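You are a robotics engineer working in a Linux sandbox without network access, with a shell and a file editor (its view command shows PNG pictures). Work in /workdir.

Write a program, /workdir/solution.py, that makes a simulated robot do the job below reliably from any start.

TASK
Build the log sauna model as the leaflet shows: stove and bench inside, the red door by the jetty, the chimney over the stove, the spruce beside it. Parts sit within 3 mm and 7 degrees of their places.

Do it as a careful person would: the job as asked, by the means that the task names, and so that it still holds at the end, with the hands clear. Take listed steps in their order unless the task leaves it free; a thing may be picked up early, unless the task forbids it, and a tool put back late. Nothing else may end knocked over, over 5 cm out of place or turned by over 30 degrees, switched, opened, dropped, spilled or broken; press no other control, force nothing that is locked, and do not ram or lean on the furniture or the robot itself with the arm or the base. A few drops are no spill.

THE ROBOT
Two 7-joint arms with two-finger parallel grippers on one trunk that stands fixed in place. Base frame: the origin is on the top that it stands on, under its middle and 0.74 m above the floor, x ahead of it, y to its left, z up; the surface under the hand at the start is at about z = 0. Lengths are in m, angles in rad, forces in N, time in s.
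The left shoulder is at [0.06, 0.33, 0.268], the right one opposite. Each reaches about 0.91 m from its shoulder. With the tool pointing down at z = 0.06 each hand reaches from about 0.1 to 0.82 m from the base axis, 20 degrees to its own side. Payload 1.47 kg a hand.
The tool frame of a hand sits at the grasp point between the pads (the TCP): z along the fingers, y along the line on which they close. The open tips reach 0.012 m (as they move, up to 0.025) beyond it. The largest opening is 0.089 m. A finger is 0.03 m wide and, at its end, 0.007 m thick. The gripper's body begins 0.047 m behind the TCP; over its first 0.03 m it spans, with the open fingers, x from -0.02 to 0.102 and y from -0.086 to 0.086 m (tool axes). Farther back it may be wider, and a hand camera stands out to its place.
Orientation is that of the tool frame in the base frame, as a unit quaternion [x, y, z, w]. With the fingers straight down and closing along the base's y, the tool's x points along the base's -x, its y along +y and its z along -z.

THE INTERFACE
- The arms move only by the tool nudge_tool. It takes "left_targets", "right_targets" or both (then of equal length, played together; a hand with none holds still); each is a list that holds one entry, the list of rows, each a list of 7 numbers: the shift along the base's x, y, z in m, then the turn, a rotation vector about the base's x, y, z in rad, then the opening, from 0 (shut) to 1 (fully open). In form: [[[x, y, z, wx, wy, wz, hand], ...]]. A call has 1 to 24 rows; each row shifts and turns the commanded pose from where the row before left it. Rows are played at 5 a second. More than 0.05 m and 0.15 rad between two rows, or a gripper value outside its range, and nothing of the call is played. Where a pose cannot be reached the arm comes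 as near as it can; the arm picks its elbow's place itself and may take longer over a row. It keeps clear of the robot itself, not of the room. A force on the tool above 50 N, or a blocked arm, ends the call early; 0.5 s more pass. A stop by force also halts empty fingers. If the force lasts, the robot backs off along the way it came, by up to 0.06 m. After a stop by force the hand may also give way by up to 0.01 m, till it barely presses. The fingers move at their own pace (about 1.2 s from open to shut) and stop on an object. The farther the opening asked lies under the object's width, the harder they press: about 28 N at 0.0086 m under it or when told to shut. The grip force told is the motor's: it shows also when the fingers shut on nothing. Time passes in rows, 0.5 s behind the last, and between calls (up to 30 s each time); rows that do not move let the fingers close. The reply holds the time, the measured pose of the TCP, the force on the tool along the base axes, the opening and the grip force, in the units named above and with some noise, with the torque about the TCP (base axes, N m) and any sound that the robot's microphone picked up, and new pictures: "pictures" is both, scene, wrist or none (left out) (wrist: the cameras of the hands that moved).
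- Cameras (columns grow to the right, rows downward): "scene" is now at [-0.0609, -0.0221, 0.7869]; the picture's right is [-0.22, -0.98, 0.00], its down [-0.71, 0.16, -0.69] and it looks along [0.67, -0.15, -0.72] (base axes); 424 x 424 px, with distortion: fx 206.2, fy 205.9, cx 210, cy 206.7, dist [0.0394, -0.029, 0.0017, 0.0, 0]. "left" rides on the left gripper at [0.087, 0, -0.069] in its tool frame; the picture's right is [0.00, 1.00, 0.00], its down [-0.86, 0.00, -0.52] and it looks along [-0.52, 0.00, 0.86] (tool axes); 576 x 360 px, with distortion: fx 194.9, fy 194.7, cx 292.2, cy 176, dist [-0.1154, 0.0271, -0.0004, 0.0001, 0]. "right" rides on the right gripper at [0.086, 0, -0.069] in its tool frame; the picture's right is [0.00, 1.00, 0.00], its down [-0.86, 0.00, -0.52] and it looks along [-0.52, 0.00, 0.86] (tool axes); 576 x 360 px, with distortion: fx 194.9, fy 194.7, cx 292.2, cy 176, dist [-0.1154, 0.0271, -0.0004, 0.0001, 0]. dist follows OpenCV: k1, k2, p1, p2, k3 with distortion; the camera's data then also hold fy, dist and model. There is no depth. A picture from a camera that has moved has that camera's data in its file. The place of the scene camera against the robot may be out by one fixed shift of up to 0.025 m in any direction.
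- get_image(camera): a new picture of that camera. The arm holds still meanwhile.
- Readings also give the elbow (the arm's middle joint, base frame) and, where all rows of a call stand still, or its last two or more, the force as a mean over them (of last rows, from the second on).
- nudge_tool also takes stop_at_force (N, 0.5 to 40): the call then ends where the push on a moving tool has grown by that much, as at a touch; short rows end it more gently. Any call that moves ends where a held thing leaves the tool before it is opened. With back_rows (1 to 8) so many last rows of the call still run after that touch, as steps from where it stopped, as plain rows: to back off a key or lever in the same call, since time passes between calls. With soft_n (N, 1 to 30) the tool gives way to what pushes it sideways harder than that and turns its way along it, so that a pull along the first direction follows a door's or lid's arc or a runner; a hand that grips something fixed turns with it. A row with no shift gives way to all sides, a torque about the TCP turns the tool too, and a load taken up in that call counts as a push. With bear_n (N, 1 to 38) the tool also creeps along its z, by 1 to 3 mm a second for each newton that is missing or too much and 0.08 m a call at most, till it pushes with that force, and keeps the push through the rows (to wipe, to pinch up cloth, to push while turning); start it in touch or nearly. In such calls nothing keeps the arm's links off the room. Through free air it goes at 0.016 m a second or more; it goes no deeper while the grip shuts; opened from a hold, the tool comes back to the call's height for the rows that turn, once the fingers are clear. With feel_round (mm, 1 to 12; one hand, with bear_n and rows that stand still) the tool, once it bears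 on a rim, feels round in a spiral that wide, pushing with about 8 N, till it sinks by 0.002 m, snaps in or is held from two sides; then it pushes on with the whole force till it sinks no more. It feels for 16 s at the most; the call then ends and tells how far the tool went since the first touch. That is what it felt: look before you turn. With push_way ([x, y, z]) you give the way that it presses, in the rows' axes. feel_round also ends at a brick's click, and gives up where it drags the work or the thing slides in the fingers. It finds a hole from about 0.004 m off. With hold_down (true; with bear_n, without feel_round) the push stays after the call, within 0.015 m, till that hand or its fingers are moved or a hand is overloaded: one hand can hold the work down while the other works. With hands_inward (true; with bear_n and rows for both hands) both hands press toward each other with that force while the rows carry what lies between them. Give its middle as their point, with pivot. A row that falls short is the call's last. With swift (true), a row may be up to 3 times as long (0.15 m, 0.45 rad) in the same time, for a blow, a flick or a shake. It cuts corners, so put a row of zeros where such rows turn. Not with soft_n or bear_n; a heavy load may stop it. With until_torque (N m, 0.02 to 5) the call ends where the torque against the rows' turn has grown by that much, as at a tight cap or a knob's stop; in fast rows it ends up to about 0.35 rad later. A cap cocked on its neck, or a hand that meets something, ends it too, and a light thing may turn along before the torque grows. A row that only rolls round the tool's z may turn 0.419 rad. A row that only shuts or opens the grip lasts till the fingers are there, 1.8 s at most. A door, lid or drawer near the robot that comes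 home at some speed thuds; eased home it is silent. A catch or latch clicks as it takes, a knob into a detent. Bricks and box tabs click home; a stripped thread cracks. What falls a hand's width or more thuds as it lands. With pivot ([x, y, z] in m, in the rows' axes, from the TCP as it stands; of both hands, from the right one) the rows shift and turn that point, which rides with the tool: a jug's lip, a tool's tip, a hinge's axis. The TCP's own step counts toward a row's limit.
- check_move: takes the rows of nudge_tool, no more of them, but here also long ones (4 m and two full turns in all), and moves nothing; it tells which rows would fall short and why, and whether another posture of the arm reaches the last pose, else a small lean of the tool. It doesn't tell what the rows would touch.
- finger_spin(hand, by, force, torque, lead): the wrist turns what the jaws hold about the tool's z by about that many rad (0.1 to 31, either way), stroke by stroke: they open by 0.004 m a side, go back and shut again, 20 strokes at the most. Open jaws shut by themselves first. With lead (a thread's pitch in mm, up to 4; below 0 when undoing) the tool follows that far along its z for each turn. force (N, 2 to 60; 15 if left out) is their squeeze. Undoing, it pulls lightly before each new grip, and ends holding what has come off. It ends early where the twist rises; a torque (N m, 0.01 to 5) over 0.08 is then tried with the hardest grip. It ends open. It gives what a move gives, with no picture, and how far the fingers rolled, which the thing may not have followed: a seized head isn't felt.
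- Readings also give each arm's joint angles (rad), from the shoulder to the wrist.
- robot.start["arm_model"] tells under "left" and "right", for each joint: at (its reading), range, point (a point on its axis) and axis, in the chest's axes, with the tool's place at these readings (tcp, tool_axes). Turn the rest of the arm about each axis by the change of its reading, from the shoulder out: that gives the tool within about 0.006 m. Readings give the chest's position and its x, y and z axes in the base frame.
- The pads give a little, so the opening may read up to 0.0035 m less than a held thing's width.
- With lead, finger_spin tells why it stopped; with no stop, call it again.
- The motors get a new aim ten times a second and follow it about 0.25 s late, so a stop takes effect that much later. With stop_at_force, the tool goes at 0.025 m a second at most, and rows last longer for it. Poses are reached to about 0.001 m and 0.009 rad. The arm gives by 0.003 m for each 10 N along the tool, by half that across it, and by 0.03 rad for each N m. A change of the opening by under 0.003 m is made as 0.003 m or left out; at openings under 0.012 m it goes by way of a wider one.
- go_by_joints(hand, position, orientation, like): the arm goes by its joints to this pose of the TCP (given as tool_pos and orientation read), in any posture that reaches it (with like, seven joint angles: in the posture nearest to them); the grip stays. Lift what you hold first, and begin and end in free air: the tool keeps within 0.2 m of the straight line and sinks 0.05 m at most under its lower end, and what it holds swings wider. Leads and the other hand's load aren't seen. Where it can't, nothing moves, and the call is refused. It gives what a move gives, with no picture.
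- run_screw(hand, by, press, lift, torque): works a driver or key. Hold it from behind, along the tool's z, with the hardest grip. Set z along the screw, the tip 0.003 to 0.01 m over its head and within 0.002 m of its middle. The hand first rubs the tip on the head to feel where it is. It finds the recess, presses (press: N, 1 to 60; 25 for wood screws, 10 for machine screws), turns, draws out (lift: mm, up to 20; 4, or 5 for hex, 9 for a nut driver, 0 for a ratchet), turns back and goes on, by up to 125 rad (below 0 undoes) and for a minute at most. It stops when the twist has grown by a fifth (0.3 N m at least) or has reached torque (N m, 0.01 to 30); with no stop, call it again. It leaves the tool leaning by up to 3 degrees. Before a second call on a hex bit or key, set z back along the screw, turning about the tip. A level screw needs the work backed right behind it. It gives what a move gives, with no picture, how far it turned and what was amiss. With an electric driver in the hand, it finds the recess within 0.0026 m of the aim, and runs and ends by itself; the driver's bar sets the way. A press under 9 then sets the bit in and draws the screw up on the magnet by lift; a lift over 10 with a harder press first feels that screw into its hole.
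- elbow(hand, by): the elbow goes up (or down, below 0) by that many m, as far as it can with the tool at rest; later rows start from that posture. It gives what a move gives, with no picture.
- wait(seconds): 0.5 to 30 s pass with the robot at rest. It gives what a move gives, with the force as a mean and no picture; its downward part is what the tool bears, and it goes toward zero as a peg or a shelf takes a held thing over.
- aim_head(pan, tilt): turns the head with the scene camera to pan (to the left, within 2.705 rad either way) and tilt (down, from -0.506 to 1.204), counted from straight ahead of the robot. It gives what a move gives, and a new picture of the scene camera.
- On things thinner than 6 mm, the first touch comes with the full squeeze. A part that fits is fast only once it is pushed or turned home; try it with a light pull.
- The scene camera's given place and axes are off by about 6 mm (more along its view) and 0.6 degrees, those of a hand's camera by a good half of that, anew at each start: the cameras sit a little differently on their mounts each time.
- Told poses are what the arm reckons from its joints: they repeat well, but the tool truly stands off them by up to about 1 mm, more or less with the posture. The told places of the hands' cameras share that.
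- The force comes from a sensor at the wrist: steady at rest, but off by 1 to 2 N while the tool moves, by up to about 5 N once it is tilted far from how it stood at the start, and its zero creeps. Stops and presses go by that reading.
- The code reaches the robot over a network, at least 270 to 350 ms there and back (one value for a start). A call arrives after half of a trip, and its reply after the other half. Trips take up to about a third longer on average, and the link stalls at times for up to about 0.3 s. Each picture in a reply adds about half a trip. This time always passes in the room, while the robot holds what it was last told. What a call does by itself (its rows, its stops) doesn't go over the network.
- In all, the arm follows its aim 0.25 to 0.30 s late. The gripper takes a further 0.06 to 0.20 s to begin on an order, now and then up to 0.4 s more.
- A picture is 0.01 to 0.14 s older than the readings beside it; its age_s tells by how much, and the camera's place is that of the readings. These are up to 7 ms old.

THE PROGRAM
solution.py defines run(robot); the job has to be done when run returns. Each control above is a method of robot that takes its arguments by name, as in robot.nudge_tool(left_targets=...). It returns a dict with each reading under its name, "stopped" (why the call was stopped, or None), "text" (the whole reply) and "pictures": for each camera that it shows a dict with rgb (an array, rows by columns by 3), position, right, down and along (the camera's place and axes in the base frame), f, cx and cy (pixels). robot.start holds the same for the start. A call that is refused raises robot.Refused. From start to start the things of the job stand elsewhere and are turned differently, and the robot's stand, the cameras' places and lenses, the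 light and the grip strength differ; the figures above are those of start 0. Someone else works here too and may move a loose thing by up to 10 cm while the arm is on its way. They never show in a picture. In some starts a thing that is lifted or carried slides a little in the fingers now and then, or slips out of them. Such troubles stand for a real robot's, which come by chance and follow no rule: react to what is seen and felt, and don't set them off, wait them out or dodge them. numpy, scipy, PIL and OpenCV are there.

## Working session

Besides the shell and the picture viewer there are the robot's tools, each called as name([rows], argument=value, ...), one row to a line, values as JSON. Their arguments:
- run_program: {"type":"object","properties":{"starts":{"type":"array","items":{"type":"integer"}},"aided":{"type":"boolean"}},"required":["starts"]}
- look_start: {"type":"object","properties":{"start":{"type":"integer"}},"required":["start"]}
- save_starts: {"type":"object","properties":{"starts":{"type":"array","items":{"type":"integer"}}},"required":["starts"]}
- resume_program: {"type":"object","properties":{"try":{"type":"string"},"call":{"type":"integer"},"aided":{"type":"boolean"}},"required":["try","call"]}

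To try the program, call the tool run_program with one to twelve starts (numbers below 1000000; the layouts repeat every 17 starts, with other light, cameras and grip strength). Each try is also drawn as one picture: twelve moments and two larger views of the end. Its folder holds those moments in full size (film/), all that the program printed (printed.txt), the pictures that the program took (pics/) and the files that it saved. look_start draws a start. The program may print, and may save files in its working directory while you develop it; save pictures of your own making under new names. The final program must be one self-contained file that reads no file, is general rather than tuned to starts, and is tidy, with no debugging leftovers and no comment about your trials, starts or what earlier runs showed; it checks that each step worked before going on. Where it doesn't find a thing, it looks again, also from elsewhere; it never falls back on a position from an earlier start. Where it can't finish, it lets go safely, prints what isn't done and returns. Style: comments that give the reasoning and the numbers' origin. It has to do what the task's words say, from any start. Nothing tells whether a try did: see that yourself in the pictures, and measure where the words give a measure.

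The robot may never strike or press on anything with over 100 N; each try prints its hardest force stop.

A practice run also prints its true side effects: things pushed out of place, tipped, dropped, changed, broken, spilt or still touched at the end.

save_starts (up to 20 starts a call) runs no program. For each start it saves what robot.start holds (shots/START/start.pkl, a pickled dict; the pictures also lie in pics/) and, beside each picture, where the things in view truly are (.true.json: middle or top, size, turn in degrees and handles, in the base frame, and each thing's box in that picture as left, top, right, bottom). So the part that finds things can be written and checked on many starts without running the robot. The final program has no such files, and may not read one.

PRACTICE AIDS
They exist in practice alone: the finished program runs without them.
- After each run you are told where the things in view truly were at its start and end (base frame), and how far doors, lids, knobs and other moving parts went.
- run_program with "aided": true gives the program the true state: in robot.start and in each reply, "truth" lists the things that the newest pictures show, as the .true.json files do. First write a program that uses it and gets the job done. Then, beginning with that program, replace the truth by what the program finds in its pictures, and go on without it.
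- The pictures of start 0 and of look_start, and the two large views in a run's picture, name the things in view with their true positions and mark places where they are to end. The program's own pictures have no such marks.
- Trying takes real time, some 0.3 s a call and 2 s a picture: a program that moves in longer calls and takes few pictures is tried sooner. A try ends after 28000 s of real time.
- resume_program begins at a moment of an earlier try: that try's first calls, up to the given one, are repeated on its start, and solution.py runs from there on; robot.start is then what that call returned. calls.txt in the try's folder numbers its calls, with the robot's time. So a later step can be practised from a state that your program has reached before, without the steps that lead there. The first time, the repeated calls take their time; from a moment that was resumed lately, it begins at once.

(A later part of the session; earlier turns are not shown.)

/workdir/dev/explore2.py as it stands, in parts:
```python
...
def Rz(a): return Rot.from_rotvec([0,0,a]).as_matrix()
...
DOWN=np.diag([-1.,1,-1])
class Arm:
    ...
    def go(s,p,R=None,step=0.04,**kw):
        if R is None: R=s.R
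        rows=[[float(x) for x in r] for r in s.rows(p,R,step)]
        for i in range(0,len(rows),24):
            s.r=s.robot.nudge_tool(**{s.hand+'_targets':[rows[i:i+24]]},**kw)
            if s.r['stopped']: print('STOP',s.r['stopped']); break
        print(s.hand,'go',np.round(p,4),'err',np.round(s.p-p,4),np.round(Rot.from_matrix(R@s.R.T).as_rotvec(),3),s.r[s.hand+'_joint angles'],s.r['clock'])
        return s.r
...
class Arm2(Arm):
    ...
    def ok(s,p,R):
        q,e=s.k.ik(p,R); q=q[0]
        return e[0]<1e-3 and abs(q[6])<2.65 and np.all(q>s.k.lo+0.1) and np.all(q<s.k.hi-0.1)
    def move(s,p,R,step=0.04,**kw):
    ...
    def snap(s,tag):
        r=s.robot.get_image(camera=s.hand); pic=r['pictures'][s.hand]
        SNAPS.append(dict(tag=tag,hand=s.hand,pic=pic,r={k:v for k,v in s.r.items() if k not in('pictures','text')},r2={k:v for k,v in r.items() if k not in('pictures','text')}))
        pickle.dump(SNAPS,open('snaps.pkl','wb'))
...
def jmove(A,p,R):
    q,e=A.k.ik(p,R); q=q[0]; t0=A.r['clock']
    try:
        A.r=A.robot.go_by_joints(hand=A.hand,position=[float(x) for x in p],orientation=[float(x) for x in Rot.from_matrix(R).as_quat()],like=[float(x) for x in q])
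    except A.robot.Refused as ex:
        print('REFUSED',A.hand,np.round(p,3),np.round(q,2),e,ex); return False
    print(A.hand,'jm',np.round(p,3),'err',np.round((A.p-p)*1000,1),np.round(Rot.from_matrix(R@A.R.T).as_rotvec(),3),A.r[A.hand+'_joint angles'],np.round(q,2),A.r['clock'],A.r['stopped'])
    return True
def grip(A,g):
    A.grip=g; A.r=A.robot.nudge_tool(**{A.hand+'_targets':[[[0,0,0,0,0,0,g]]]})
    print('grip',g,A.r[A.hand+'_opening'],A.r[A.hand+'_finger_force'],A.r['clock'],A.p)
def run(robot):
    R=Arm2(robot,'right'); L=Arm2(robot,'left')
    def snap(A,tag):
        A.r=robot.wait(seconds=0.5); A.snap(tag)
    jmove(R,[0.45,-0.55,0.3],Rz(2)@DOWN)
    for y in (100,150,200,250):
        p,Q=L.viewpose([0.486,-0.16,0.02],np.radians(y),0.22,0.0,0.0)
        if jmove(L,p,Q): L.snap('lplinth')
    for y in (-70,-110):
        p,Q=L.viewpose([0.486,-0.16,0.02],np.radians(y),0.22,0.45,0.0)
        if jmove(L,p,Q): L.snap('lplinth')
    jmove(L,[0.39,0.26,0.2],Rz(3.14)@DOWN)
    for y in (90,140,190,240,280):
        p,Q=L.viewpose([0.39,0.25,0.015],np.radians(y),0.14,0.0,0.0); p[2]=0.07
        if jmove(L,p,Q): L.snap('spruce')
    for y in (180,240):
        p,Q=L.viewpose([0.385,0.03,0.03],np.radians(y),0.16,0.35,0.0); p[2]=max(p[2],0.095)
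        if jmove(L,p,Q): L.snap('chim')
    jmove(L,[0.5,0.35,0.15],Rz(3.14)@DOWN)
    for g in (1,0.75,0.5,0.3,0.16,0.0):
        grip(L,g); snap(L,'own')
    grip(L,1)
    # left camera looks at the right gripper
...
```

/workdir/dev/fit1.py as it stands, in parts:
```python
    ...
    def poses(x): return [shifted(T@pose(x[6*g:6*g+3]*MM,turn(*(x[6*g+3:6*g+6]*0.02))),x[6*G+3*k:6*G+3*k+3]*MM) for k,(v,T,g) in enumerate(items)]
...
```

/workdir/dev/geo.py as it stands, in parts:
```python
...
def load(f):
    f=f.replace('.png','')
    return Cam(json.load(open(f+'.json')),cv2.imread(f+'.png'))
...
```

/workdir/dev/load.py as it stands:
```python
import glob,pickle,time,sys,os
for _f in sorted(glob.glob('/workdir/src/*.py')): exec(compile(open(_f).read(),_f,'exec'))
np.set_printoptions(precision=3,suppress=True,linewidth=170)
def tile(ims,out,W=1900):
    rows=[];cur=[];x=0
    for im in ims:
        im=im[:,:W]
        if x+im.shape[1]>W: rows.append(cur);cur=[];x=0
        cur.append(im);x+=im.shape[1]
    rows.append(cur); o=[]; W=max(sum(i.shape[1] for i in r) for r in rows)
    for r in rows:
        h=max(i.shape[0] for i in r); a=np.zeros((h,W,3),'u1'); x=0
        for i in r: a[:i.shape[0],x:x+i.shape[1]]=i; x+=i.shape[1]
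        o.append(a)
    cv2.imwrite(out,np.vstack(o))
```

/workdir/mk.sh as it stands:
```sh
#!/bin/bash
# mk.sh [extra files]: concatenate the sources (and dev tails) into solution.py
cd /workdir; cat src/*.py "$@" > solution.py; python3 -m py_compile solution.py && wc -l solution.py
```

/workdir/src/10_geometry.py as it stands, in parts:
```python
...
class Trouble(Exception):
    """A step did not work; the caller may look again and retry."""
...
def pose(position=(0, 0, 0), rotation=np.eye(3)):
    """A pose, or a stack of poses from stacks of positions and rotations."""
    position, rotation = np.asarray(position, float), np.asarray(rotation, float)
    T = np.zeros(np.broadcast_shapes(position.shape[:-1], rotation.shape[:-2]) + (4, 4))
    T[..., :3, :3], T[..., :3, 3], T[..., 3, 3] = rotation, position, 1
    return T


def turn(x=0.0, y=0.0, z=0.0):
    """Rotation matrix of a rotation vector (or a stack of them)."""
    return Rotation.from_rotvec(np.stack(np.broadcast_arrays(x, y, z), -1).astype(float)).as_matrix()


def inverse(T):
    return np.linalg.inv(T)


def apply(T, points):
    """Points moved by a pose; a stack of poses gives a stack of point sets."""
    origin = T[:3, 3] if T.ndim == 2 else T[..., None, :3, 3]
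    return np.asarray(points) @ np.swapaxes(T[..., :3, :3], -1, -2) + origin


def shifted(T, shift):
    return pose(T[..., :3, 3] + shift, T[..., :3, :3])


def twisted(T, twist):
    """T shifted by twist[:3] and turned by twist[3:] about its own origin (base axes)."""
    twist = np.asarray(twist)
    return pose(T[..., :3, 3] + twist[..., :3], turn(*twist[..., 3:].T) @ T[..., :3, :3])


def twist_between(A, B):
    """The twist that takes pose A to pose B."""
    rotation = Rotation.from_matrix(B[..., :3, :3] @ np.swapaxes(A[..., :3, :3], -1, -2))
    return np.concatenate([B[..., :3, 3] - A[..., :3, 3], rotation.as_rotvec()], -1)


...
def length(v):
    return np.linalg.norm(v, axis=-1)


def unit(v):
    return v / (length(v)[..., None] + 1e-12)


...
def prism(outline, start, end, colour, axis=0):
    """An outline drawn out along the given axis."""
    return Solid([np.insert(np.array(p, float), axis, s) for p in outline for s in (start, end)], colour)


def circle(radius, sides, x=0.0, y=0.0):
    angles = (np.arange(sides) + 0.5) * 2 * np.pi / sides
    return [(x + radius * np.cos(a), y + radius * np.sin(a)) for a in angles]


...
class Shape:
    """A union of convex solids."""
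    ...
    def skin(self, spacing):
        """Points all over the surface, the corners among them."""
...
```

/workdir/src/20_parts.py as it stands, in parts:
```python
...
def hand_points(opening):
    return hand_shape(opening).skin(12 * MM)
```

```bash
cd /workdir && python3 -c "
import pickle,numpy as np
np.set_printoptions(precision=4,suppress=True)
d=pickle.load(open('shots/0/start.pkl','rb'))
print(d.keys())
for h in ('left','right'):
    for k,v in d['arm_model'][h].items(): print(h,k,np.array(v).tolist())
print({k:v for k,v in d['pictures']['left'].items() if k!='rgb'})
"; ls runs runs/007*; cat runs/007*/printed.txt | head -50
```

```text
dict_keys(['stopped', 'text', 'clock', 'left_tool_pos', 'left_orientation', 'left_force', 'left_wrist_torque', 'left_opening', 'left_finger_force', 'left_joint angles', 'left_elbow', 'right_tool_pos', 'right_orientation', 'right_force', 'right_wrist_torque', 'right_opening', 'right_finger_force', 'right_joint angles', 'right_elbow', 'chest position', 'chest axes', 'head pan, tilt', 'pictures', 'arm_model'])
left at [0.67806, -0.32463, -0.26896, 2.14449, -0.08831, 1.31109, -2.69549]
left range [[-3.05433, 3.05433], [-2.02458, 2.05949], [-3.05433, 3.05433], [-0.05236, 3.15905], [-3.05433, 3.05433], [-1.65806, 3.10669], [-3.05433, 3.05433]]
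left point [[0.06, 0.33, 0.0], [0.06, 0.33, 0.0], [-0.0128, 0.3886, 0.2777], [0.0333, 0.3694, 0.2939], [0.3529, 0.2244, 0.2808], [0.3529, 0.2244, 0.2808], [0.4216, 0.1917, 0.1839]]
left axis [[0.0, 0.0, -1.0], [0.6273, 0.7787, 0.0], [0.2484, -0.2001, -0.9477], [0.4088, 0.9087, -0.0847], [-0.8724, 0.4163, 0.256], [0.4308, 0.9025, 0.0005], [-0.0008, -0.0001, 1.0]]
left slides [False, False, False, False, False, False, False]
left tcp [0.4217, 0.1917, 0.0341]
left tool_axes [[-1.0, -0.0008, -0.0008], [-0.0008, 1.0, 0.0001], [0.0008, 0.0001, -1.0]]
right at [1.36869, -0.60807, -0.84509, 2.25601, -0.45396, 1.34303, -2.4096]
right range [[-3.05433, 3.05433], [-2.02458, 2.05949], [-3.05433, 3.05433], [-0.05236, 3.15905], [-3.05433, 3.05433], [-1.65806, 3.10669], [-3.05433, 3.05433]]
right point [[0.06, -0.33, 0.0], [0.06, -0.33, 0.0], [0.0264, -0.494, 0.2405], [0.0706, -0.4739, 0.2604], [0.3532, -0.2656, 0.2509], [0.3532, -0.2656, 0.2509], [0.4097, -0.2148, 0.1539]]
right axis [[0.0, 0.0, 1.0], [-0.9797, 0.2007, 0.0], [-0.1146, -0.5597, 0.8207], [-0.527, 0.7346, 0.4274], [0.7246, 0.6511, -0.2259], [-0.6684, 0.7438, 0.0001], [-0.0002, 0.0001, -1.0]]
right slides [False, False, False, False, False, False, False]
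right tcp [0.4097, -0.2148, 0.0041]
right tool_axes [[-1.0, -0.0001, 0.0002], [-0.0001, 1.0, 0.0001], [-0.0002, 0.0001, -1.0]]
{'position': array([0.3349, 0.1923, 0.371 ]), 'right': array([-0.0019,  1.    , -0.0003]), 'down': array([0.8558, 0.0017, 0.5173]), 'along': array([ 0.5173,  0.0007, -0.8558]), 'f': 194.9, 'cx': 292.2, 'cy': 176.0, 'fy': 194.7, 'dist': array([-0.1154,  0.0271, -0.0004,  0.0001,  0.    ]), 'model': 'radial', 'age_s': 0.033}
runs:
002_start5
003_start0
004_start0
005_start0
006_start0
007_start0

runs/007_start0:
calls.txt
film
film.png
pics
printed.txt
solution.py
joints         t 3.3 [ 0.6  0.  -0.1] [-2.  2.  2.] [-0.2, 0.0, 0.1] 0.0887 None
wait           t 4.7 [0.4 0.1 0.2] [-2.  2.  4.] [-0.1, 0.0, 0.1] 0.0887 None
wait           t 6.0 [0.4 0.1 0.2] [-2.  2.  4.] [-0.1, -0.1, 0.0] 0.0887 None
wait           t 7.4 [0.4 0.1 0.2] [-2.  2.  4.] [0.0, 0.1, 0.0] 0.0887 None
zero           t 9.5 [0.4 0.1 0.1] [-2.  2.  4.] [0.0, -0.1, 0.1] 0.018 None
down           t 10.7 [-0.2 -0.3 -0.1] [-2.  4.  4.] [-0.1, -0.2, -0.3] 0.018 None
zero           t 11.8 [ 0.  -0.4  0.2] [-2.  2.  4.] [0.1, -0.2, -0.1] 0.018 None
wait           t 13.8 [ 0.  -0.4  0.2] [-2.  2.  4.] [0.0, 0.0, -0.1] 0.018 None
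down           t 15.0 [-0.6 -0.4  0.1] [-2.  2.  4.] [0.0, -0.1, 0.0] 0.018 None
zero           t 16.1 [-0.6 -0.4  0.4] [-2.  2.  4.] [-0.1, -0.1, 0.1] 0.018 None
wait           t 17.9 [-0.6 -0.4  0.3] [-2.  2.  4.] [0.0, -0.1, -0.1] 0.018 None
small          t 19.1 [ 0.  -0.4  0.2] [-2.  2.  4.] [0.1, 0.0, 0.2] 0.018 None
small          t 20.2 [-0.2 -0.5  0.2] [-2.  2.  4.] [0.2, 0.0, 0.3] 0.018 None
small          t 21.2 [ 0.4 -0.5  0.2] [-2.  2.  4.] [0.1, -0.1, 0.3] 0.018 None
small          t 22.3 [ 0.4 -0.8  0.2] [-2.  2.  4.] [0.1, -0.1, 0.1] 0.018 None
small          t 23.5 [-0.3  0.6  0.3] [-2.  2.  4.] [0.0, 0.3, -0.1] 0.018 None
small          t 24.6 [ 0.2 -0.4  0. ] [-2.  2.  4.] [0.0, 0.1, 0.0] 0.018 None
small          t 25.7 [ 0.3 -0.4 -0.3] [-2.  2.  4.] [0.0, 0.0, 0.2] 0.018 None
small          t 26.8 [ 0.3 -0.4  0. ] [-2.  2.  4.] [0.2, 0.1, 0.0] 0.018 None
small          t 28.0 [0.3 0.4 0.4] [-2.  2.  4.] [0.2, -0.2, 0.1] 0.018 None
small          t 29.1 [-0.1  0.   0. ] [-2.  2.  4.] [0.1, -0.5, -0.1] 0.018 None
up             t 31.0 [-0.5 -0.7 -0.7] [-2.  2.  4.] [0.1, 0.1, -0.2] 0.018 None
back           t 32.1 [-0.7 -1.  -0.6] [-4.  0.  4.] [-0.1, 0.0, 0.2] 0.018 None
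up             t 33.3 [-2.1 -0.9 -2. ] [-2.  2. -3.] [-0.6, -0.3, -0.3] 0.018 None
back           t 35.1 [ 0.7  0.5 -0.5] [-0. -2. -3.] [0.1, -0.2, 0.0] 0.018 None
up             t 37.0 [ 0.5 -1.7  0. ] [-0. -2. -3.] [0.1, 0.0, 0.0] 0.018 None
back           t 38.9 [0.1 0.3 0. ] [-0. -2. -3.] [-0.1, -0.2, -0.1] 0.018 None
wait           t 40.7 [0.3 0.4 0.1] [-0. -2. -3.] [-0.2, -0.2, 0.0] 0.018 None
touch 0.001 3  t 43.5 [ 0.6  0.2 -5.8] [ 0.  0. -3.] [-0.1, 0.1, 0.4] 0.018 stopped in row 9 (right hand): the force on the tool changed by as much as was asked; the commanded pose now lies on the row's line, as far along as the tool got
    ["right joints allow a turn about the tool's z of: [3.84, -3.316]", "stopped in row 9 (right hand): the force on the tool changed by as much as was asked; the commanded pose now lies on the row's line, as far along as the tool got"]
wait           t 45.3 [ 0.6  0.2 -5.8] [-0. -2. -3.] [0.0, 0.1, 0.4] 0.018 None
zero           t 46.6 [ 0.6  0.2 -5.8] [-0. -2. -3.] [-0.1, 0.0, 0.4] 0.018 None
up6            t 47.8 [0.6 0.1 0. ] [-0. -2. -3.] [-0.1, -0.2, 0.0] 0.018 None
wait           t 49.2 [0.7 0.  0.1] [-0. -2. -3.] [0.0, -0.1, 0.0] 0.018 None
touch 0.002 3  t 51.1 [ 0.8  0.2 -5.7] [ 0.  0. -3.] [-0.2, 0.0, 0.6] 0.018 stopped in row 5 (right hand): the force on the tool changed by as much as was asked; the commanded pose now lies on the row's line, as far along as the tool got
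    ["right joints allow a turn about the tool's z of: [3.84, -3.316]", "stopped in row 5 (right hand): the force on the tool changed by as much as was asked; the commanded pose now lies on the row's line, as far along as the tool got"]
wait           t 53.0 [ 0.9  0.1 -5.7] [-0. -2. -3.] [0.0, 0.1, 0.3] 0.018 None
zero           t 54.9 [-0.2  0.4 -5.8] [-0. -2. -3.] [0.2, -0.1, 0.2] 0.018 None
up6            t 56.0 [-0.2  0.4 -0.5] [-0. -2. -3.] [0.1, -0.1, 0.2] 0.018 None
wait           t 57.4 [-0.1  0.4 -0.2] [-0. -2. -3.] [0.1, -0.1, 0.3] 0.018 None
touch 0.005 3  t 58.9 [ 0.2  0.1 -5.8] [ 0.  0. -3.] [0.2, -0.2, 0.4] 0.018 stopped in row 3 (right hand): the force on the tool changed by as much as was asked; the commanded pose now lies on the row's line, as far along as the tool got
    ["right joints allow a turn about the tool's z of: [3.84, -3.316]", "stopped in row 3 (right hand): the force on the tool changed by as much as was asked; the commanded pose now lies on the row's line, as far along as the tool got"]
wait           t 60.8 [ 0.   0.2 -5.8] [-0. -2. -3.] [-0.1, -0.2, 0.1] 0.018 None
zero           t 61.9 [ 0.   0.2 -5.8] [-0. -2. -3.] [0.0, -0.3, 0.3] 0.018 None
up6            t 63.0 [-0.2  0.4 -0.1] [-0. -2. -3.] [-0.1, -0.3, 0.0] 0.018 None
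wait           t 64.4 [-0.2  0.4 -0.2] [-0. -2. -3.] [-0.1, -0.2, 0.0] 0.018 None
touch 0.001 1.5 t 67.1 [ 0.1  0.4 -5.9] [ 0.  0. -3.] [0.0, 0.3, 0.5] 0.018 stopped in row 9 (right hand): the force on the tool changed by as much as was asked; the commanded pose now lies on the row's line, as far along as the tool got
    ["right joints allow a turn about the tool's z of: [3.84, -3.316]", "stopped in row 9 (right hand): the force on the tool changed by as much as was asked; the commanded pose now lies on the row's line, as far along as the tool got"]
wait           t 68.9 [ 0.2  0.4 -5.9] [-0. -2. -3.] [0.0, 0.1, 0.3] 0.018 None
zero           t 70.0 [ 0.2  0.4 -5.8] [-0. -2. -3.] [0.0, 0.2, 0.1] 0.018 None
```

```bash
cd /workdir && python3 -c "
import cv2,numpy as np,pickle
ims=[]
for i in (2,8,10,12,15,1):
    d=pickle.load(open(f'shots/{i}/start.pkl','rb'))
    ims.append(cv2.resize(d['pictures']['scene']['rgb'][80:400,:,::-1],None,fx=1.5,fy=1.5,interpolation=cv2.INTER_CUBIC))
cv2.imwrite('v/a.png',np.vstack([np.hstack(ims[:3]),np.hstack(ims[3:])]))
"
```

```text
(no output)
```

View /workdir/v/a.png

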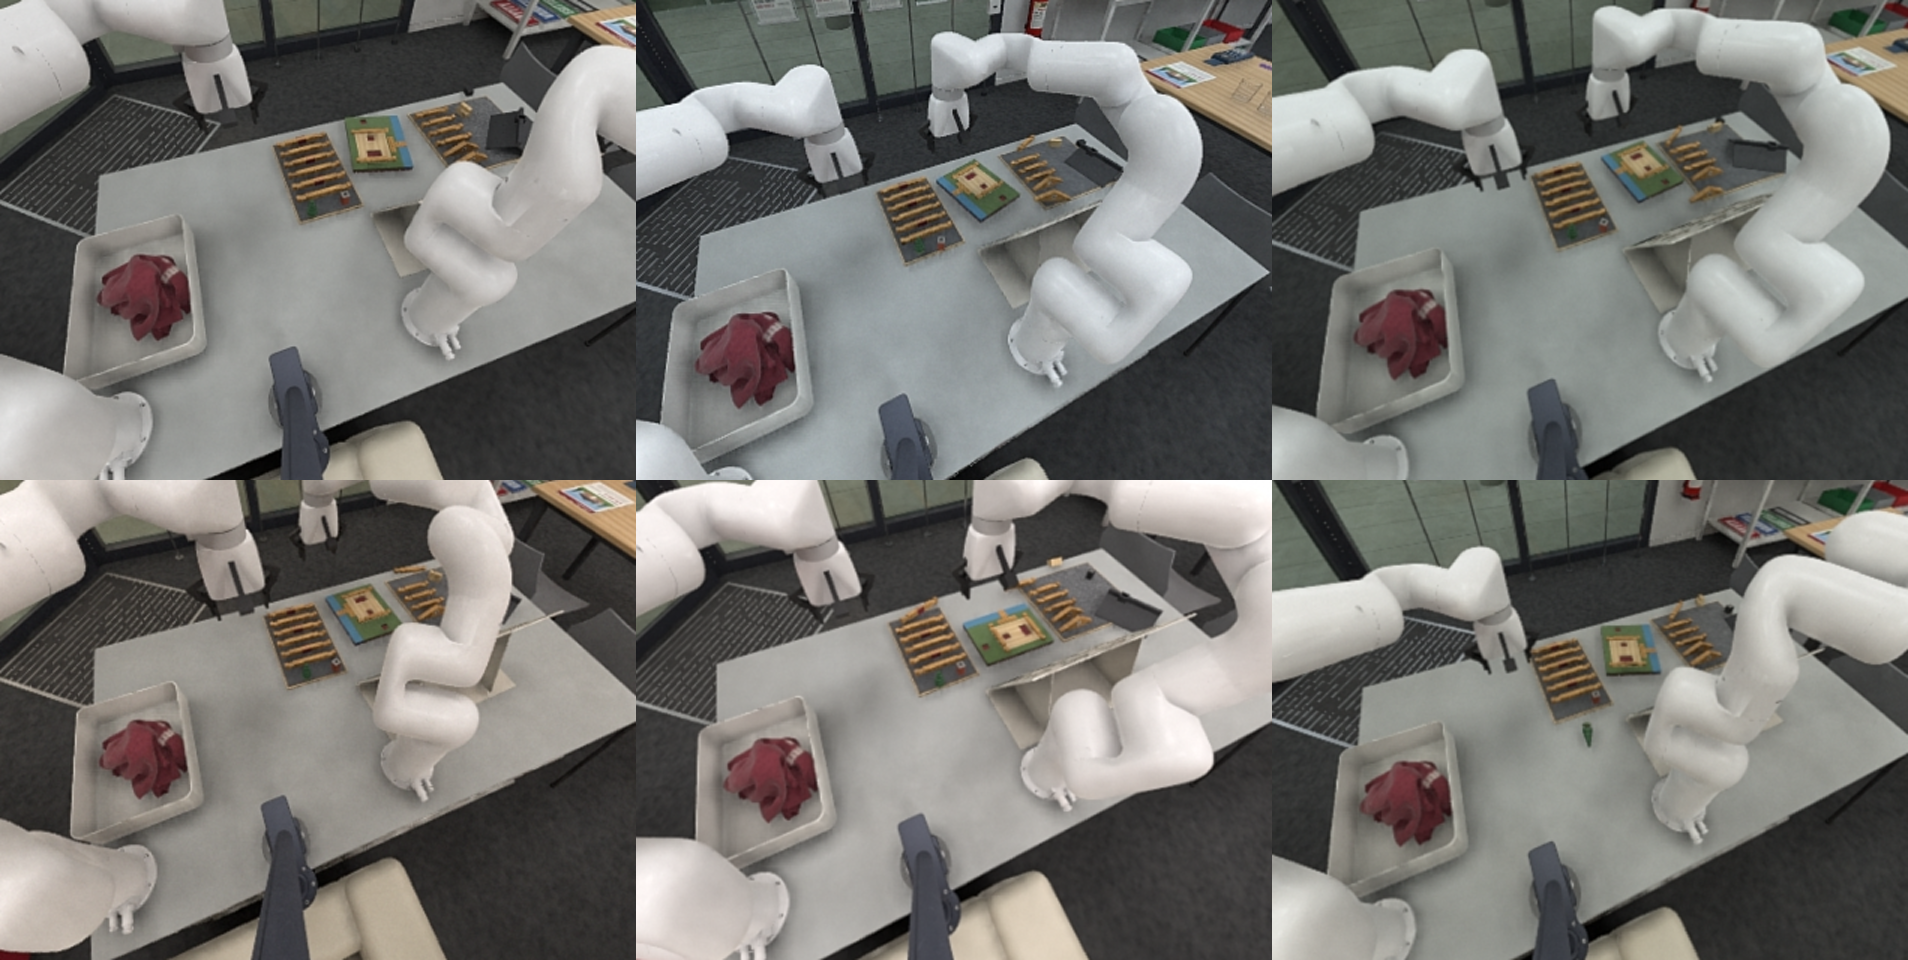

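```bash
cd /workdir && python3 - <<'E'
s=open('dev/explore2.py').read()
s=s[:s.index('def run(robot):')]
s+='''
def run(robot):
    R=Arm2(robot,'right'); L=Arm2(robot,'left')
    jmove(L,[0.45,0.45,0.3],Rz(3.14)@DOWN)
    Q=Rz(np.radians(180))@DOWN
    jmove(R,[0.36,-0.1,0.3],Q); grip(R,0.0)
    R.move([0.25,-0.1,0.255],Q); R.snap('before')
    for f in (1.5,4,8):
        R.move([0.13,-0.1,0.255],Q,step=0.005,stop_at_force=f)
        print(f,R.p,R.r['right_force'],R.r['stopped']); R.snap('touch')
        if not R.r['stopped']: break
    R.move([0.25,-0.1,0.255],Q); R.snap('after')
    R.move([0.4,-0.1,0.3],Q)
    print([t['name'] for t in robot.start['truth']] if isinstance(robot.start['truth'],list) else robot.start['truth'].keys())
'''
open('solution.py','w').write(s)
E
```

```text
(no output)
```

run_program(starts=[0], aided=true)

```text
start 0: the program ran to its end; ended at 27 s after 14 calls; force stops 0; side effects: none; picture: runs/008_start0/film.png
truly, at the start (base frame, m): sauna plinth middle [0.486, -0.16, 0.015], turned 87.0 degrees; model stove middle [0.671, -0.539, 0.027], turned -178.0 degrees; model sauna bench middle [0.621, -0.489, 0.025], turned 103.0 degrees; door log middle [0.67, 0.085, 0.019], turned 90.0 degrees; long log middle [0.626, 0.085, 0.019], turned 90.0 degrees; short log middle [0.648, -0.331, 0.019], turned -83.0 degrees; short log middle [0.601, -0.376, 0.019], turned 91.0 degrees; door log middle [0.582, 0.085, 0.019], turned 90.0 degrees; long log middle [0.538, 0.085, 0.019], turned 90.0 degrees; short log middle [0.555, -0.377, 0.019], turned 91.0 degrees; short log middle [0.509, -0.378, 0.019], turned 91.0 degrees; door log middle [0.494, 0.085, 0.019], turned 90.0 degrees; long log middle [0.45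, 0.085, 0.019], turned 90.0 degrees; model gable middle [0.463, -0.379, 0.03], turned 91.0 degrees; model gable middle [0.417, -0.38, 0.03], turned 91.0 degrees; model roof middle [0.39, -0.57, 0.035], turned 88.0 degrees
truly, at the end (base frame, m): sauna plinth middle [0.486, -0.16, 0.015], turned 87.0 degrees; model stove middle [0.671, -0.539, 0.027], turned -178.0 degrees; model sauna bench middle [0.621, -0.489, 0.025], turned 103.0 degrees; door log middle [0.67, 0.085, 0.019], turned 90.0 degrees; long log middle [0.626, 0.085, 0.019], turned 90.0 degrees; short log middle [0.648, -0.331, 0.019], turned -83.0 degrees; short log middle [0.601, -0.376, 0.019], turned 91.0 degrees; door log middle [0.582, 0.085, 0.019], turned 90.0 degrees; long log middle [0.538, 0.085, 0.019], turned 90.0 degrees; short log middle [0.555, -0.377, 0.019], turned 91.0 degrees; short log middle [0.509, -0.378, 0.019], turned 91.0 degrees; door log middle [0.494, 0.085, 0.019], turned 90.0 degrees; long log middle [0.45, 0.085, 0.019], turned 90.0 degrees; model gable middle [0.463, -0.379, 0.03], turned 91.0 degrees; model gable middle [0.417, -0.38, 0.03], turned 91.0 degrees; model roof middle [0.39, -0.57, 0.035], turned 88.0 degrees
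45 0.3 ] err [0.  0.  0.1] [ 0.002 -0.     0.   ] [-0.271, -0.239, -0.026, 2.084, -0.005, 1.297, -0.295] [-0.3  -0.24  0.    2.09 -0.    1.3  -0.3 ] 3.6 None
right jm [ 0.36 -0.1   0.3 ] err [-0.3  0.1 -0.5] [ 0.002 -0.    -0.002] [0.66, -0.342, -0.003, 2.18, -0.003, 1.306, 0.656] [ 0.65 -0.34  0.    2.18 -0.    1.31  0.65] 8.1 None
grip 0.0 0.0 22.7 10.4 [ 0.3597 -0.1     0.3002]
right mv [ 0.25  -0.1    0.255] err [-0.0004  0.     -0.0008] [ 0.002  0.002 -0.   ] [0.724, -0.625, 0.131, 2.515, 0.079, 1.248, 0.805] [ 0.88 -0.62  0.    2.51 -0.    1.25  0.88] 11.9
STOP stopped in row 12 (right hand): the force on the tool changed by as much as was asked; the commanded pose now lies on the row's line, as far along as the tool got
right mv [ 0.13  -0.1    0.255] err [ 0.0691 -0.0003  0.    ] [ 0.002 -0.002 -0.   ] [0.771, -0.75, 0.199, 2.58, 0.141, 1.309, 0.88] [ 1.28 -0.86  0.    2.64 -0.    1.35  1.28] 15.8
1.5 [ 0.1991 -0.1003  0.255 ] [0.2, -0.1, 0.2] stopped in row 12 (right hand): the force on the tool changed by as much as was asked; the commanded pose now lies on the row's line, as far along as the tool got
STOP stopped in row 14 (right hand): the force on the tool changed by as much as was asked; the commanded pose now lies on the row's line, as far along as the tool got
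right mv [ 0.13  -0.1    0.255] err [0.0133 0.0002 0.0006] [ 0.002 -0.    -0.   ] [0.836, -0.876, 0.288, 2.625, 0.223, 1.379, 0.979] [ 1.28 -0.86  0.    2.64 -0.    1.35  1.28] 19.9
4 [ 0.1433 -0.0998  0.2556] [1.0, 0.5, 0.2] stopped in row 14 (right hand): the force on the tool changed by as much as was asked; the commanded pose now lies on the row's line, as far along as the tool got
right mv [ 0.13  -0.1    0.255] err [-0.0001 -0.0001  0.0009] [-0.006  0.004  0.004] [0.853, -0.913, 0.309, 2.637, 0.248, 1.391, 1.007] [ 1.28 -0.86  0.    2.64 -0.    1.35  1.28] 22.0
8 [ 0.1299 -0.1001  0.2559] [1.8, 0.6, 3.5] None
right mv [ 0.25  -0.1    0.255] err [ 0.0004 -0.0004 -0.0016] [-0.002 -0.008  0.002] [0.691, -0.621, 0.15, 2.513, 0.098, 1.25, 0.784] [ 0.88 -0.62  0.    2.51 -0.    1.25  0.88] 24.4
right mv [ 0.4 -0.1  0.3] err [ 0.0001  0.0001 -0.0005] [0.    0.002 0.002] [0.569, -0.234, 0.024, 2.082, 0.005, 1.292, 0.592] [ 0.59 -0.23  0.    2.08 -0.    1.29  0.59] 26.8
['sauna plinth', 'model stove', 'model sauna bench', 'door log', 'long log', 'short log', 'short log', 'door log', 'long log', 'short log', 'short log', 'door log', 'long log', 'model gable', 'model gable', 'model roof']
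```

View /workdir/runs/008_start0/film.png

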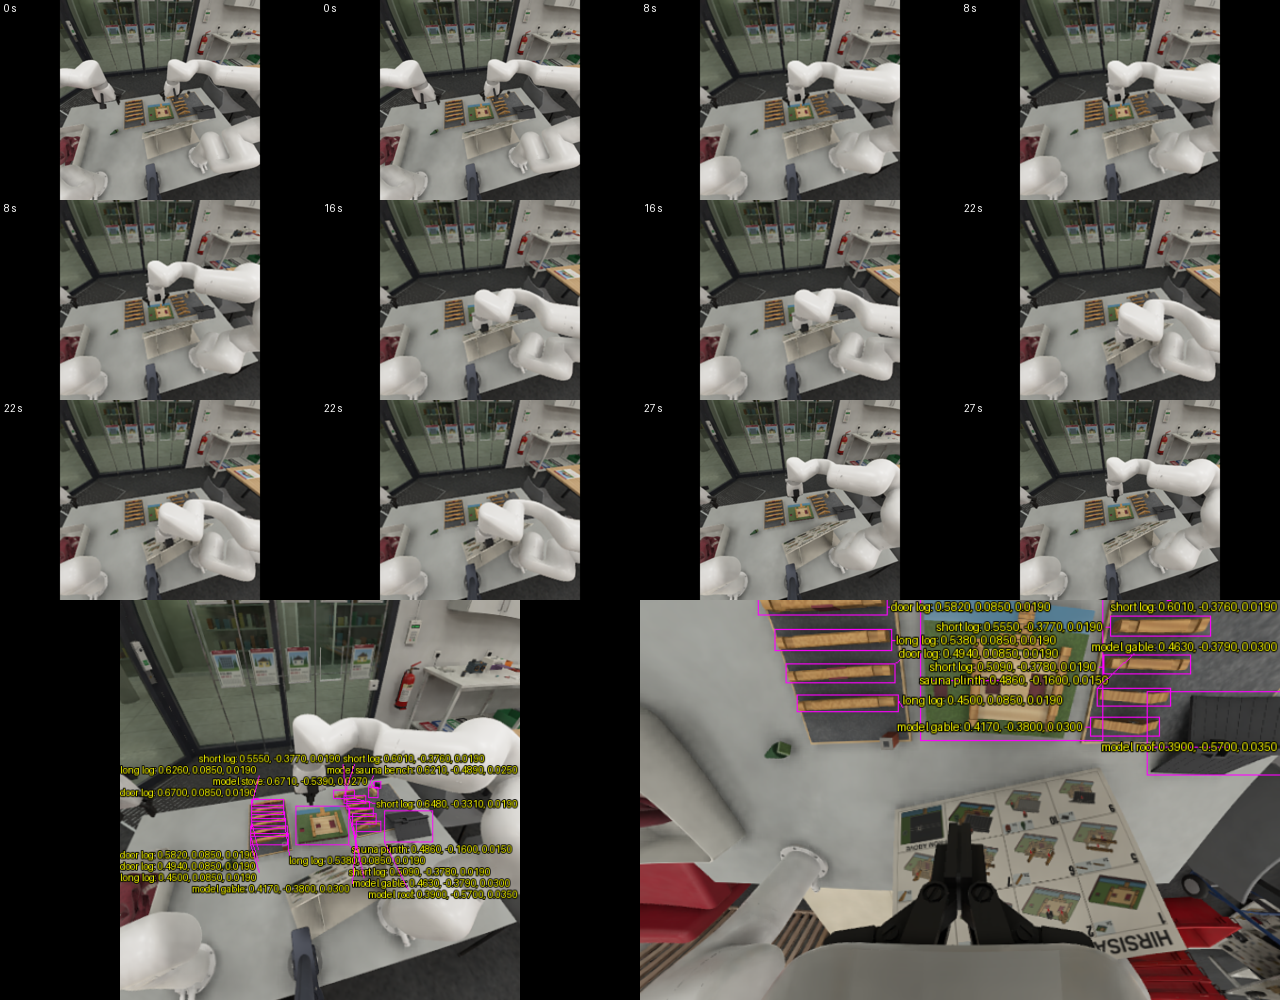

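```bash
cd /workdir
cat > src/30_reach.py <<'E'
# ---------------------------------------------------------------------------
# Reach and room
# ---------------------------------------------------------------------------

class Chain:
    """One arm's kinematics, from the model that the robot gives of itself."""

    def __init__(self, start, side):
        model = start["arm_model"][side]
        chest = pose(start["chest position"], np.transpose(start["chest axes"]))
        self.at = np.array(model["at"])
        self.points = apply(chest, model["point"])
        self.axes = unit(np.array(model["axis"]) @ chest[:3, :3].T)
        self.tool = chest @ pose(model["tcp"], Rotation.from_matrix(np.transpose(model["tool_axes"])).as_matrix())
        self.shoulder = self.points[0]
        # Plans stay off the joints' ends, where the arm swings its elbow down to go on,
        # and off the straight elbow (0.4 rad), where it cannot follow a row.
        self.low, self.high = np.array(model["range"]).T + [[0.3], [-0.3]]
        self.low[3] = 0.6

    def forward(self, joints):
        """Tool poses, and each joint's point and axis, for a stack of postures."""
        rotation, shift, points, axes = np.eye(3)[None], np.zeros((len(joints), 3)), [], []
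        for point, axis, angle in zip(self.points, self.axes, (joints - self.at).T[..., None, None]):
            points.append(rotation @ point + shift)
            axes.append(np.broadcast_to(rotation @ axis, shift.shape))
            cross = np.cross(np.eye(3), axis)
            rotation = rotation @ (np.eye(3) + np.sin(angle) * cross + (1 - np.cos(angle)) * (cross @ cross))
            shift = points[-1] - rotation @ point
        return pose(shift, rotation) @ self.tool, np.stack(points, 1), np.stack(axes, 1)

    def solve(self, tools, seed=None):
        """Postures with the elbow at its highest (third joint at 0) and whether they reach the poses."""
        joints = self.rough_postures(tools) if seed is None else np.array(seed, float)
        joints[:, 2] = 0
        busy = np.arange(len(tools))
        for _ in range(25):
            reached, points, axes = self.forward(joints[busy])
            error = twist_between(reached, tools[busy]) * [1, 1, 1, 0.3, 0.3, 0.3]
            jacobian = np.concatenate([np.cross(axes, reached[:, None, :3, 3] - points), 0.3 * axes], 2)
            jacobian[:, 2] = 0
            damped = jacobian.transpose(0, 2, 1) @ jacobian + 1e-4 * np.eye(6)
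            step = (jacobian @ np.linalg.solve(damped, error[..., None]))[..., 0]
            joints[busy] += step / np.maximum(1, np.abs(step).max(1, keepdims=True) / 0.5)
            joints[:, 3] = np.maximum(joints[:, 3], 0.5)
            busy = busy[length(error) > 0.5 * MM]
            if not len(busy):
                break
        joints[:, 6] = (joints[:, 6] + np.pi) % (2 * np.pi) - np.pi
        reaches = ((joints > self.low) & (joints < self.high)).all(1)
        reaches[busy] = False
        return joints, reaches

    def rough_postures(self, tools):
        """A half-bent arm that faces each pose's wrist, with the hand rolled to suit."""
        way = apply(tools, [[0, 0, -0.25]])[:, 0] - self.shoulder
        joints = np.tile([0, 0.3, 0, 1.6, 0, 1.2, 0], (len(tools), 1))
        joints[:, 0] = self.axes[0, 2] * np.arctan2(way[:, 1], way[:, 0])
        roll = Rotation.from_matrix((inverse(self.forward(joints)[0]) @ tools)[:, :3, :3]).as_quat()
        sense = np.sign(self.axes[6] @ self.tool[:3, 2])
        joints[:, 6] = sense * 2 * np.arctan(roll[:, 2] / (roll[:, 3] + 1e-12))
        return joints

    def spine(self, joints):
        """Points along the middle of the arm's tubes, which are about LINK_RADIUS thick."""
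        tools, points, axes = self.forward(joints)
        shoulder, upper, elbow, wrist, flange = (points[:, j] for j in (0, 2, 3, 4, 6))
        # The upper arm leaves the shoulder on the right-hand side and bends back to the middle.
        side = shoulder - 0.065 * axes[:, 1]
        bend = side + 0.12 * unit(upper - shoulder)
        corner = wrist + axes[:, 4] * ((elbow - wrist) * axes[:, 4]).sum(1, keepdims=True)
        lines = ((shoulder, upper), (side, bend), (elbow, corner), (corner, wrist), (wrist, flange))
        return np.concatenate([np.linspace(a, b, n, axis=1) for (a, b), n in zip(lines, (12, 5, 3, 9, 4))], 1)


LINK_RADIUS = 0.05
LINK_UNDERSIDE = LINK_RADIUS * np.array([(*p, -np.sqrt(1 - r * r)) for r, n in ((0, 1), (0.6, 6), (0.95, 8))
                                         for p in circle(r, n)])


class Relief:
    """A height map of the table and what stands on it, with cells of 1 mm. A pose that is free
    in such a map can also be reached from straight above, which is how the hands come and go."""

    CORNER, SIZE = np.array([-0.1, -1.25]), (1100, 2500)

    def __init__(self, things):
        self.height = np.zeros(self.SIZE, np.float32)
        self.widened = {0: self.height}
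        for thing in things:
            for solid in thing.shape.solids:
                self.add(solid, thing.pose)

    def add(self, solid, place):
        cells = self.cells(apply(place, solid.corners))
        (i0, j0), (i1, j1) = cells.min(0), cells.max(0) + 1
        x, y = np.ogrid[i0:i1, j0:j1]
        x, y = x * MM + self.CORNER[0], y * MM + self.CORNER[1]
        top, bottom = np.inf, -np.inf
        for a, b, c, d in solid.planes @ inverse(place):
            z = -(a * x + b * y + d) / (c + 1e-12)
            top, bottom = (np.minimum(top, z), bottom) if c + 1e-12 > 0 else (top, np.maximum(bottom, z))
        window = self.height[i0:i1, j0:j1]
        np.maximum(window, np.where(top >= bottom, top, 0), out=window, casting="unsafe")

    def cells(self, points):
        return np.clip(np.rint((points[..., :2] - self.CORNER) / MM).astype(int), 0, np.subtract(self.SIZE, 1))

    def under(self, points, margin=0):
        """The greatest height within so many mm of each point."""
        if margin not in self.widened:
            disc = cv2.getStructuringElement(cv2.MORPH_ELLIPSE if margin < 8 else cv2.MORPH_RECT, (2 * margin + 1,) * 2)
            self.widened[margin] = cv2.dilate(self.height, disc)
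        cells = self.cells(points)
        return self.widened[margin][cells[..., 0], cells[..., 1]]

    def headroom(self, points, margin):
        """For each set of points, how far it could sink with that margin to the sides."""
        return (points[..., 2] - self.under(points, margin)).min(-1)

    def arm_headroom(self, chain, joints, margin=4):
        points = chain.spine(joints)[:, :, None] + LINK_UNDERSIDE
        return self.headroom(points.reshape(len(joints), -1, 3), margin)


E
cat > dev/t1.py <<'E'
exec(open('/workdir/dev/load.py').read())
for i in (0,1,7,14):
    st=pickle.load(open(f'/workdir/shots/{i}/start.pkl','rb'))
    for s in ('left','right'):
        c=Chain(st,s)
        rng=np.random.default_rng(0); n=1000
        az=rng.uniform(-1.2,1.2,n); r=rng.uniform(0.35,0.85,n)
        P=c.shoulder+np.c_[r*np.cos(az),r*np.sin(az),-0.25+0*r]
        R=turn(z=rng.uniform(-3.14,3.14,n))@turn(y=rng.uniform(-1,1,n))@np.diag([1.,-1,-1])
        t=time.time(); q,ok=c.solve(pose(P,R)); print(i,s,ok.mean(),round(time.time()-t,3),c.axes[6]@c.tool[:3,2], np.abs(q[ok,4]).max(), q[ok,5].min())
E
python3 dev/t1.py
```

```text
0 left 0.626 0.062 -0.9999999999989478 2.662985412098599 -1.1845614066395447
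0 right 0.626 0.063 0.999999999999 2.663438952311132 -1.184132946670097
1 left 0.626 0.061 -0.9999999999989005 2.6633725874971654 -1.1849344493990794
1 right 0.626 0.06 0.9999999999989619 2.6631149229157893 -1.1848035925103664
7 left 0.626 0.071 -0.9999999999989954 2.663243855389213 -1.184426368474233
7 right 0.626 0.062 0.9999999999989979 2.663162374256246 -1.1835341263656733
14 left 0.626 0.06 -0.9999999999989997 2.6635428530754686 -1.1847695669857405
14 right 0.626 0.058 0.999999999998951 2.6634096534824443 -1.184289153190149
```

```bash
cd /workdir && cat > src/40_camera.py <<'E'
# ---------------------------------------------------------------------------
# Pictures
# ---------------------------------------------------------------------------

class Camera:
    """A hand camera's lens, and how it truly sits on its mount (found by calibration)."""

    def __init__(self, picture):
        self.height, self.width = picture["rgb"].shape[:2]
        self.focal = np.array([picture["f"], picture["fy"]])
        self.centre = np.array([picture["cx"], picture["cy"]])
        self.distortion = np.array(picture["dist"], float)
        self.correction = np.eye(4)

    def project(self, points):
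        """Pixels of points in the camera's frame; what lies beside or behind it lands off the picture."""
        k1, k2, p1, p2, _ = self.distortion
        depth = np.maximum(points[..., 2], 1e-4)
        x, y = np.clip(points[..., 0] / depth, -2.5, 2.5), np.clip(points[..., 1] / depth, -2.5, 2.5)
        r2 = x * x + y * y
        radial = 1 + r2 * (k1 + k2 * r2)
        return np.stack([x * radial + 2 * p1 * x * y + p2 * (r2 + 2 * x * x),
                         y * radial + 2 * p2 * x * y + p1 * (r2 + 2 * y * y)], -1) * self.focal + self.centre

    @functools.cached_property
    def rays(self):
        """The line of sight of every pixel."""
        pixels = np.stack(np.meshgrid(np.arange(self.width), np.arange(self.height)), -1).astype(float)
        matrix = np.c_[np.diag([*self.focal, 0])[:, :2], [*self.centre, 1]]
        flat = cv2.undistortPointsIter(pixels.reshape(-1, 1, 2), matrix, self.distortion, None, None, (3, 40, 1e-4))
        return unit(np.dstack([flat.reshape(pixels.shape), np.ones(pixels.shape[:2])]))


class View:
    """One picture of a hand camera."""

    def __init__(self, camera, picture, opening):
        self.camera, self.opening = camera, opening
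        self.rgb = picture["rgb"].astype(np.float32)
        axes = np.transpose([picture["right"], picture["down"], picture["along"]])
        self.told = pose(picture["position"], Rotation.from_matrix(axes).as_matrix())
        # The camera's told place agrees with the pictures better than the tool's told place does.
        self.tool = self.told @ inverse(CAMERA_MOUNT)

    @property
    def pose(self):
        return self.told @ self.camera.correction

    def project(self, points):
        place = self.pose
        return self.camera.project((points - place[:3, 3]) @ place[:3, :3])


E
cat > src/60_arm.py <<'E'
# ---------------------------------------------------------------------------
# Moving an arm
# ---------------------------------------------------------------------------

class Arm:
    def __init__(self, robot, side):
        self.robot, self.side = robot, side
        self.chain = Chain(robot.start, side)
        self.camera = Camera(robot.start["pictures"][side])
        self.offset = np.zeros(6)       # from the told tool pose to the one that the last picture implies
        self.asked_opening = FULL_OPENING
        self.load = None                # the Thing in the fingers; its pose is then in the tool's frame
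        self.read(robot.start)

    def read(self, reply):
        self.told = pose(reply[self.side + "_tool_pos"],
                         Rotation.from_quat(reply[self.side + "_orientation"]).as_matrix())
        self.joints = np.array(reply[self.side + "_joint angles"])
        self.opening = reply[self.side + "_opening"]
        self.force = np.array(reply[self.side + "_force"])

    @property
    def pose(self):
        return twisted(self.told, self.offset)

    def call(self, control, **arguments):
        try:
            reply = getattr(self.robot, control)(**arguments)
        except self.robot.Refused as refusal:
            raise Trouble(f"the robot refused a move: {refusal}") from refusal
        self.read(reply)
        return reply

    def play(self, twists, **options):
        rows = [[*map(float, twist), min(1.0, self.asked_opening / FULL_OPENING)] for twist in twists]
        return self.call("nudge_tool", **{self.side + "_targets": [rows]}, **options)

    def slide(self, goal, step=0.025, touch=None):
        """Go in a straight line. With touch (N) stop where the tool meets something, and tell if it did."""
        twist = twist_between(self.pose, goal)
        count = int(max(length(twist[:3]) / step, length(twist[3:]) / 0.1)) + 1
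        # A last row at rest lets the arm catch up with its aim before it is read.
        rows = [twist / count] * count + [np.zeros(6)]
        for first in range(0, len(rows), 24):
            stopped = self.play(rows[first:first + 24], **({"stop_at_force": touch} if touch else {}))["stopped"]
            if stopped and not touch:
                raise Trouble(stopped)
            if stopped:
                return True
        return False

    def open_to(self, opening):
        self.asked_opening = float(np.clip(opening, 0, FULL_OPENING))
        self.play([np.zeros(6)])

    def look(self):
        picture = self.play([np.zeros(6)], pictures="wrist")["pictures"][self.side]
        view = View(self.camera, picture, self.opening)
        self.offset = twist_between(self.told, view.tool)
        return view

    def outline(self):
        """Points on the hand and on what it holds, in the tool's frame."""
        points = hand_points(self.opening)
        return np.vstack([points, apply(self.load.pose, self.load.shape.skin(8 * MM))]) if self.load else points

    def travel(self, goal, relief):
        """Go by the joints, on the lowest way that is clear: it may begin with a rise and end with a descent."""
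        for level in (0.0, 0.12, 0.16, 0.2, 0.25, 0.3, 0.36, 0.42):
            ends = np.array([self.pose, goal])
            rises = np.maximum(level - ends[:, 2, 3], 0)
            ends[:, 2, 3] += rises
            joints, reaches = self.chain.solve(ends)
            # The arm may stand in another posture than the planned ones, but rises much as they would.
            joints[0] = self.joints + (joints[0] - self.chain.solve(self.pose[None])[0][0])
            way = np.linspace(*joints, 40)
            links = relief.arm_headroom(self.chain, way)
            # 20 mm all round, since the robot's own path and goal posture differ a little from these.
            if (reaches[1] and links.min() > min(links[0], links[-1], 0) - 5 * MM
                    and relief.headroom(apply(self.chain.forward(way)[0], self.outline()), 20).min() > 20 * MM):
                break
        else:
            raise Trouble("no clear way for the arm")
        if rises[0]:
            self.slide(ends[0])
        stopped = self.call("go_by_joints", hand=self.side, position=ends[1, :3, 3].tolist(), like=joints[1].tolist(),
                            orientation=Rotation.from_matrix(ends[1, :3, :3]).as_quat().tolist())["stopped"]
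        if stopped:
            raise Trouble(stopped)
        if rises[1]:
            self.slide(goal)


E
cat > dev/collect.py <<'E'
import pickle, time
def hand_pose(position, yaw, pitch=0.0):
    """Fingers down, camera toward yaw; pitch tilts the fingers toward the camera's side."""
    return pose(position, turn(z=yaw) @ turn(y=-pitch) @ np.diag([1.0, -1, -1]))
def run(robot):
    snaps=[]; t0=time.time()
    arms={s:Arm(robot,s) for s in ('left','right')}
    wall=SimpleNamespace(shape=Shape([prism([(160,0),(160,265),(195,265),(350,0)],-750,450,'x',axis=1),box(300,800,-1100,900,0,90,'x')]),pose=np.eye(4))
    relief=Relief([wall])
    def snap(a,tag):
        r=a.play([np.zeros(6)],pictures='wrist')
        snaps.append(dict(tag=tag,hand=a.side,pic=r['pictures'][a.side],r={k:v for k,v in r.items() if k not in('pictures','text')}))
        print(tag,a.side,r['clock'],round(time.time()-t0),a.told[:3,3],a.joints)
    def park(a):
        s=1 if a.side=='left' else -1
        a.travel(hand_pose([0.3,s*0.72,0.35],s*1.0),relief)
    for a in arms.values():
        a.slide(shifted(a.pose,[0,0,max(0,0.34-a.pose[2,3])]))
    park(arms['right'])
    k=0
    for side,ys in (('left',np.arange(0.55,-0.06,-0.1)),('right',np.arange(-0.05,-0.96,-0.1))):
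        a=arms[side]
        for y in ys:
            k+=1
            a.asked_opening=(0.089,0.06,0.03)[k%3]; a.open_to(a.asked_opening)
            dy=y-a.chain.shoulder[1]
            if k%2: p=np.array([0.56,y,0.21]); pitch=0.4
            else: p=np.array([0.47,y,0.19]); pitch=0.0
            d=p-a.chain.shoulder; d[:2]*=min(1,0.68/length(d[:2])); p=a.chain.shoulder+d
            try: a.travel(hand_pose(p,0.5*np.arctan2(d[1],d[0]),pitch),relief)
            except Trouble as e: print('trouble',e,p); continue
            snap(a,'survey')
        a.open_to(0.089)
        pl=[t for t in robot.start['truth'] if 'plinth' in t['name']][0]['centre']
        for yaw in (-1.9,-0.7,0.7,1.9):
            az=np.arctan2(pl[1]-a.chain.shoulder[1],pl[0]-a.chain.shoulder[0])
            try: a.travel(hand_pose([pl[0],pl[1],0.15],yaw+az),relief)
            except Trouble as e: print('trouble',e); continue
            snap(a,'plinth')
        park(a)
    pickle.dump(dict(snaps=snaps,start=robot.start),open('snaps.pkl','wb'))
E
./mk.sh dev/collect.py
```

```text
703 solution.py
```

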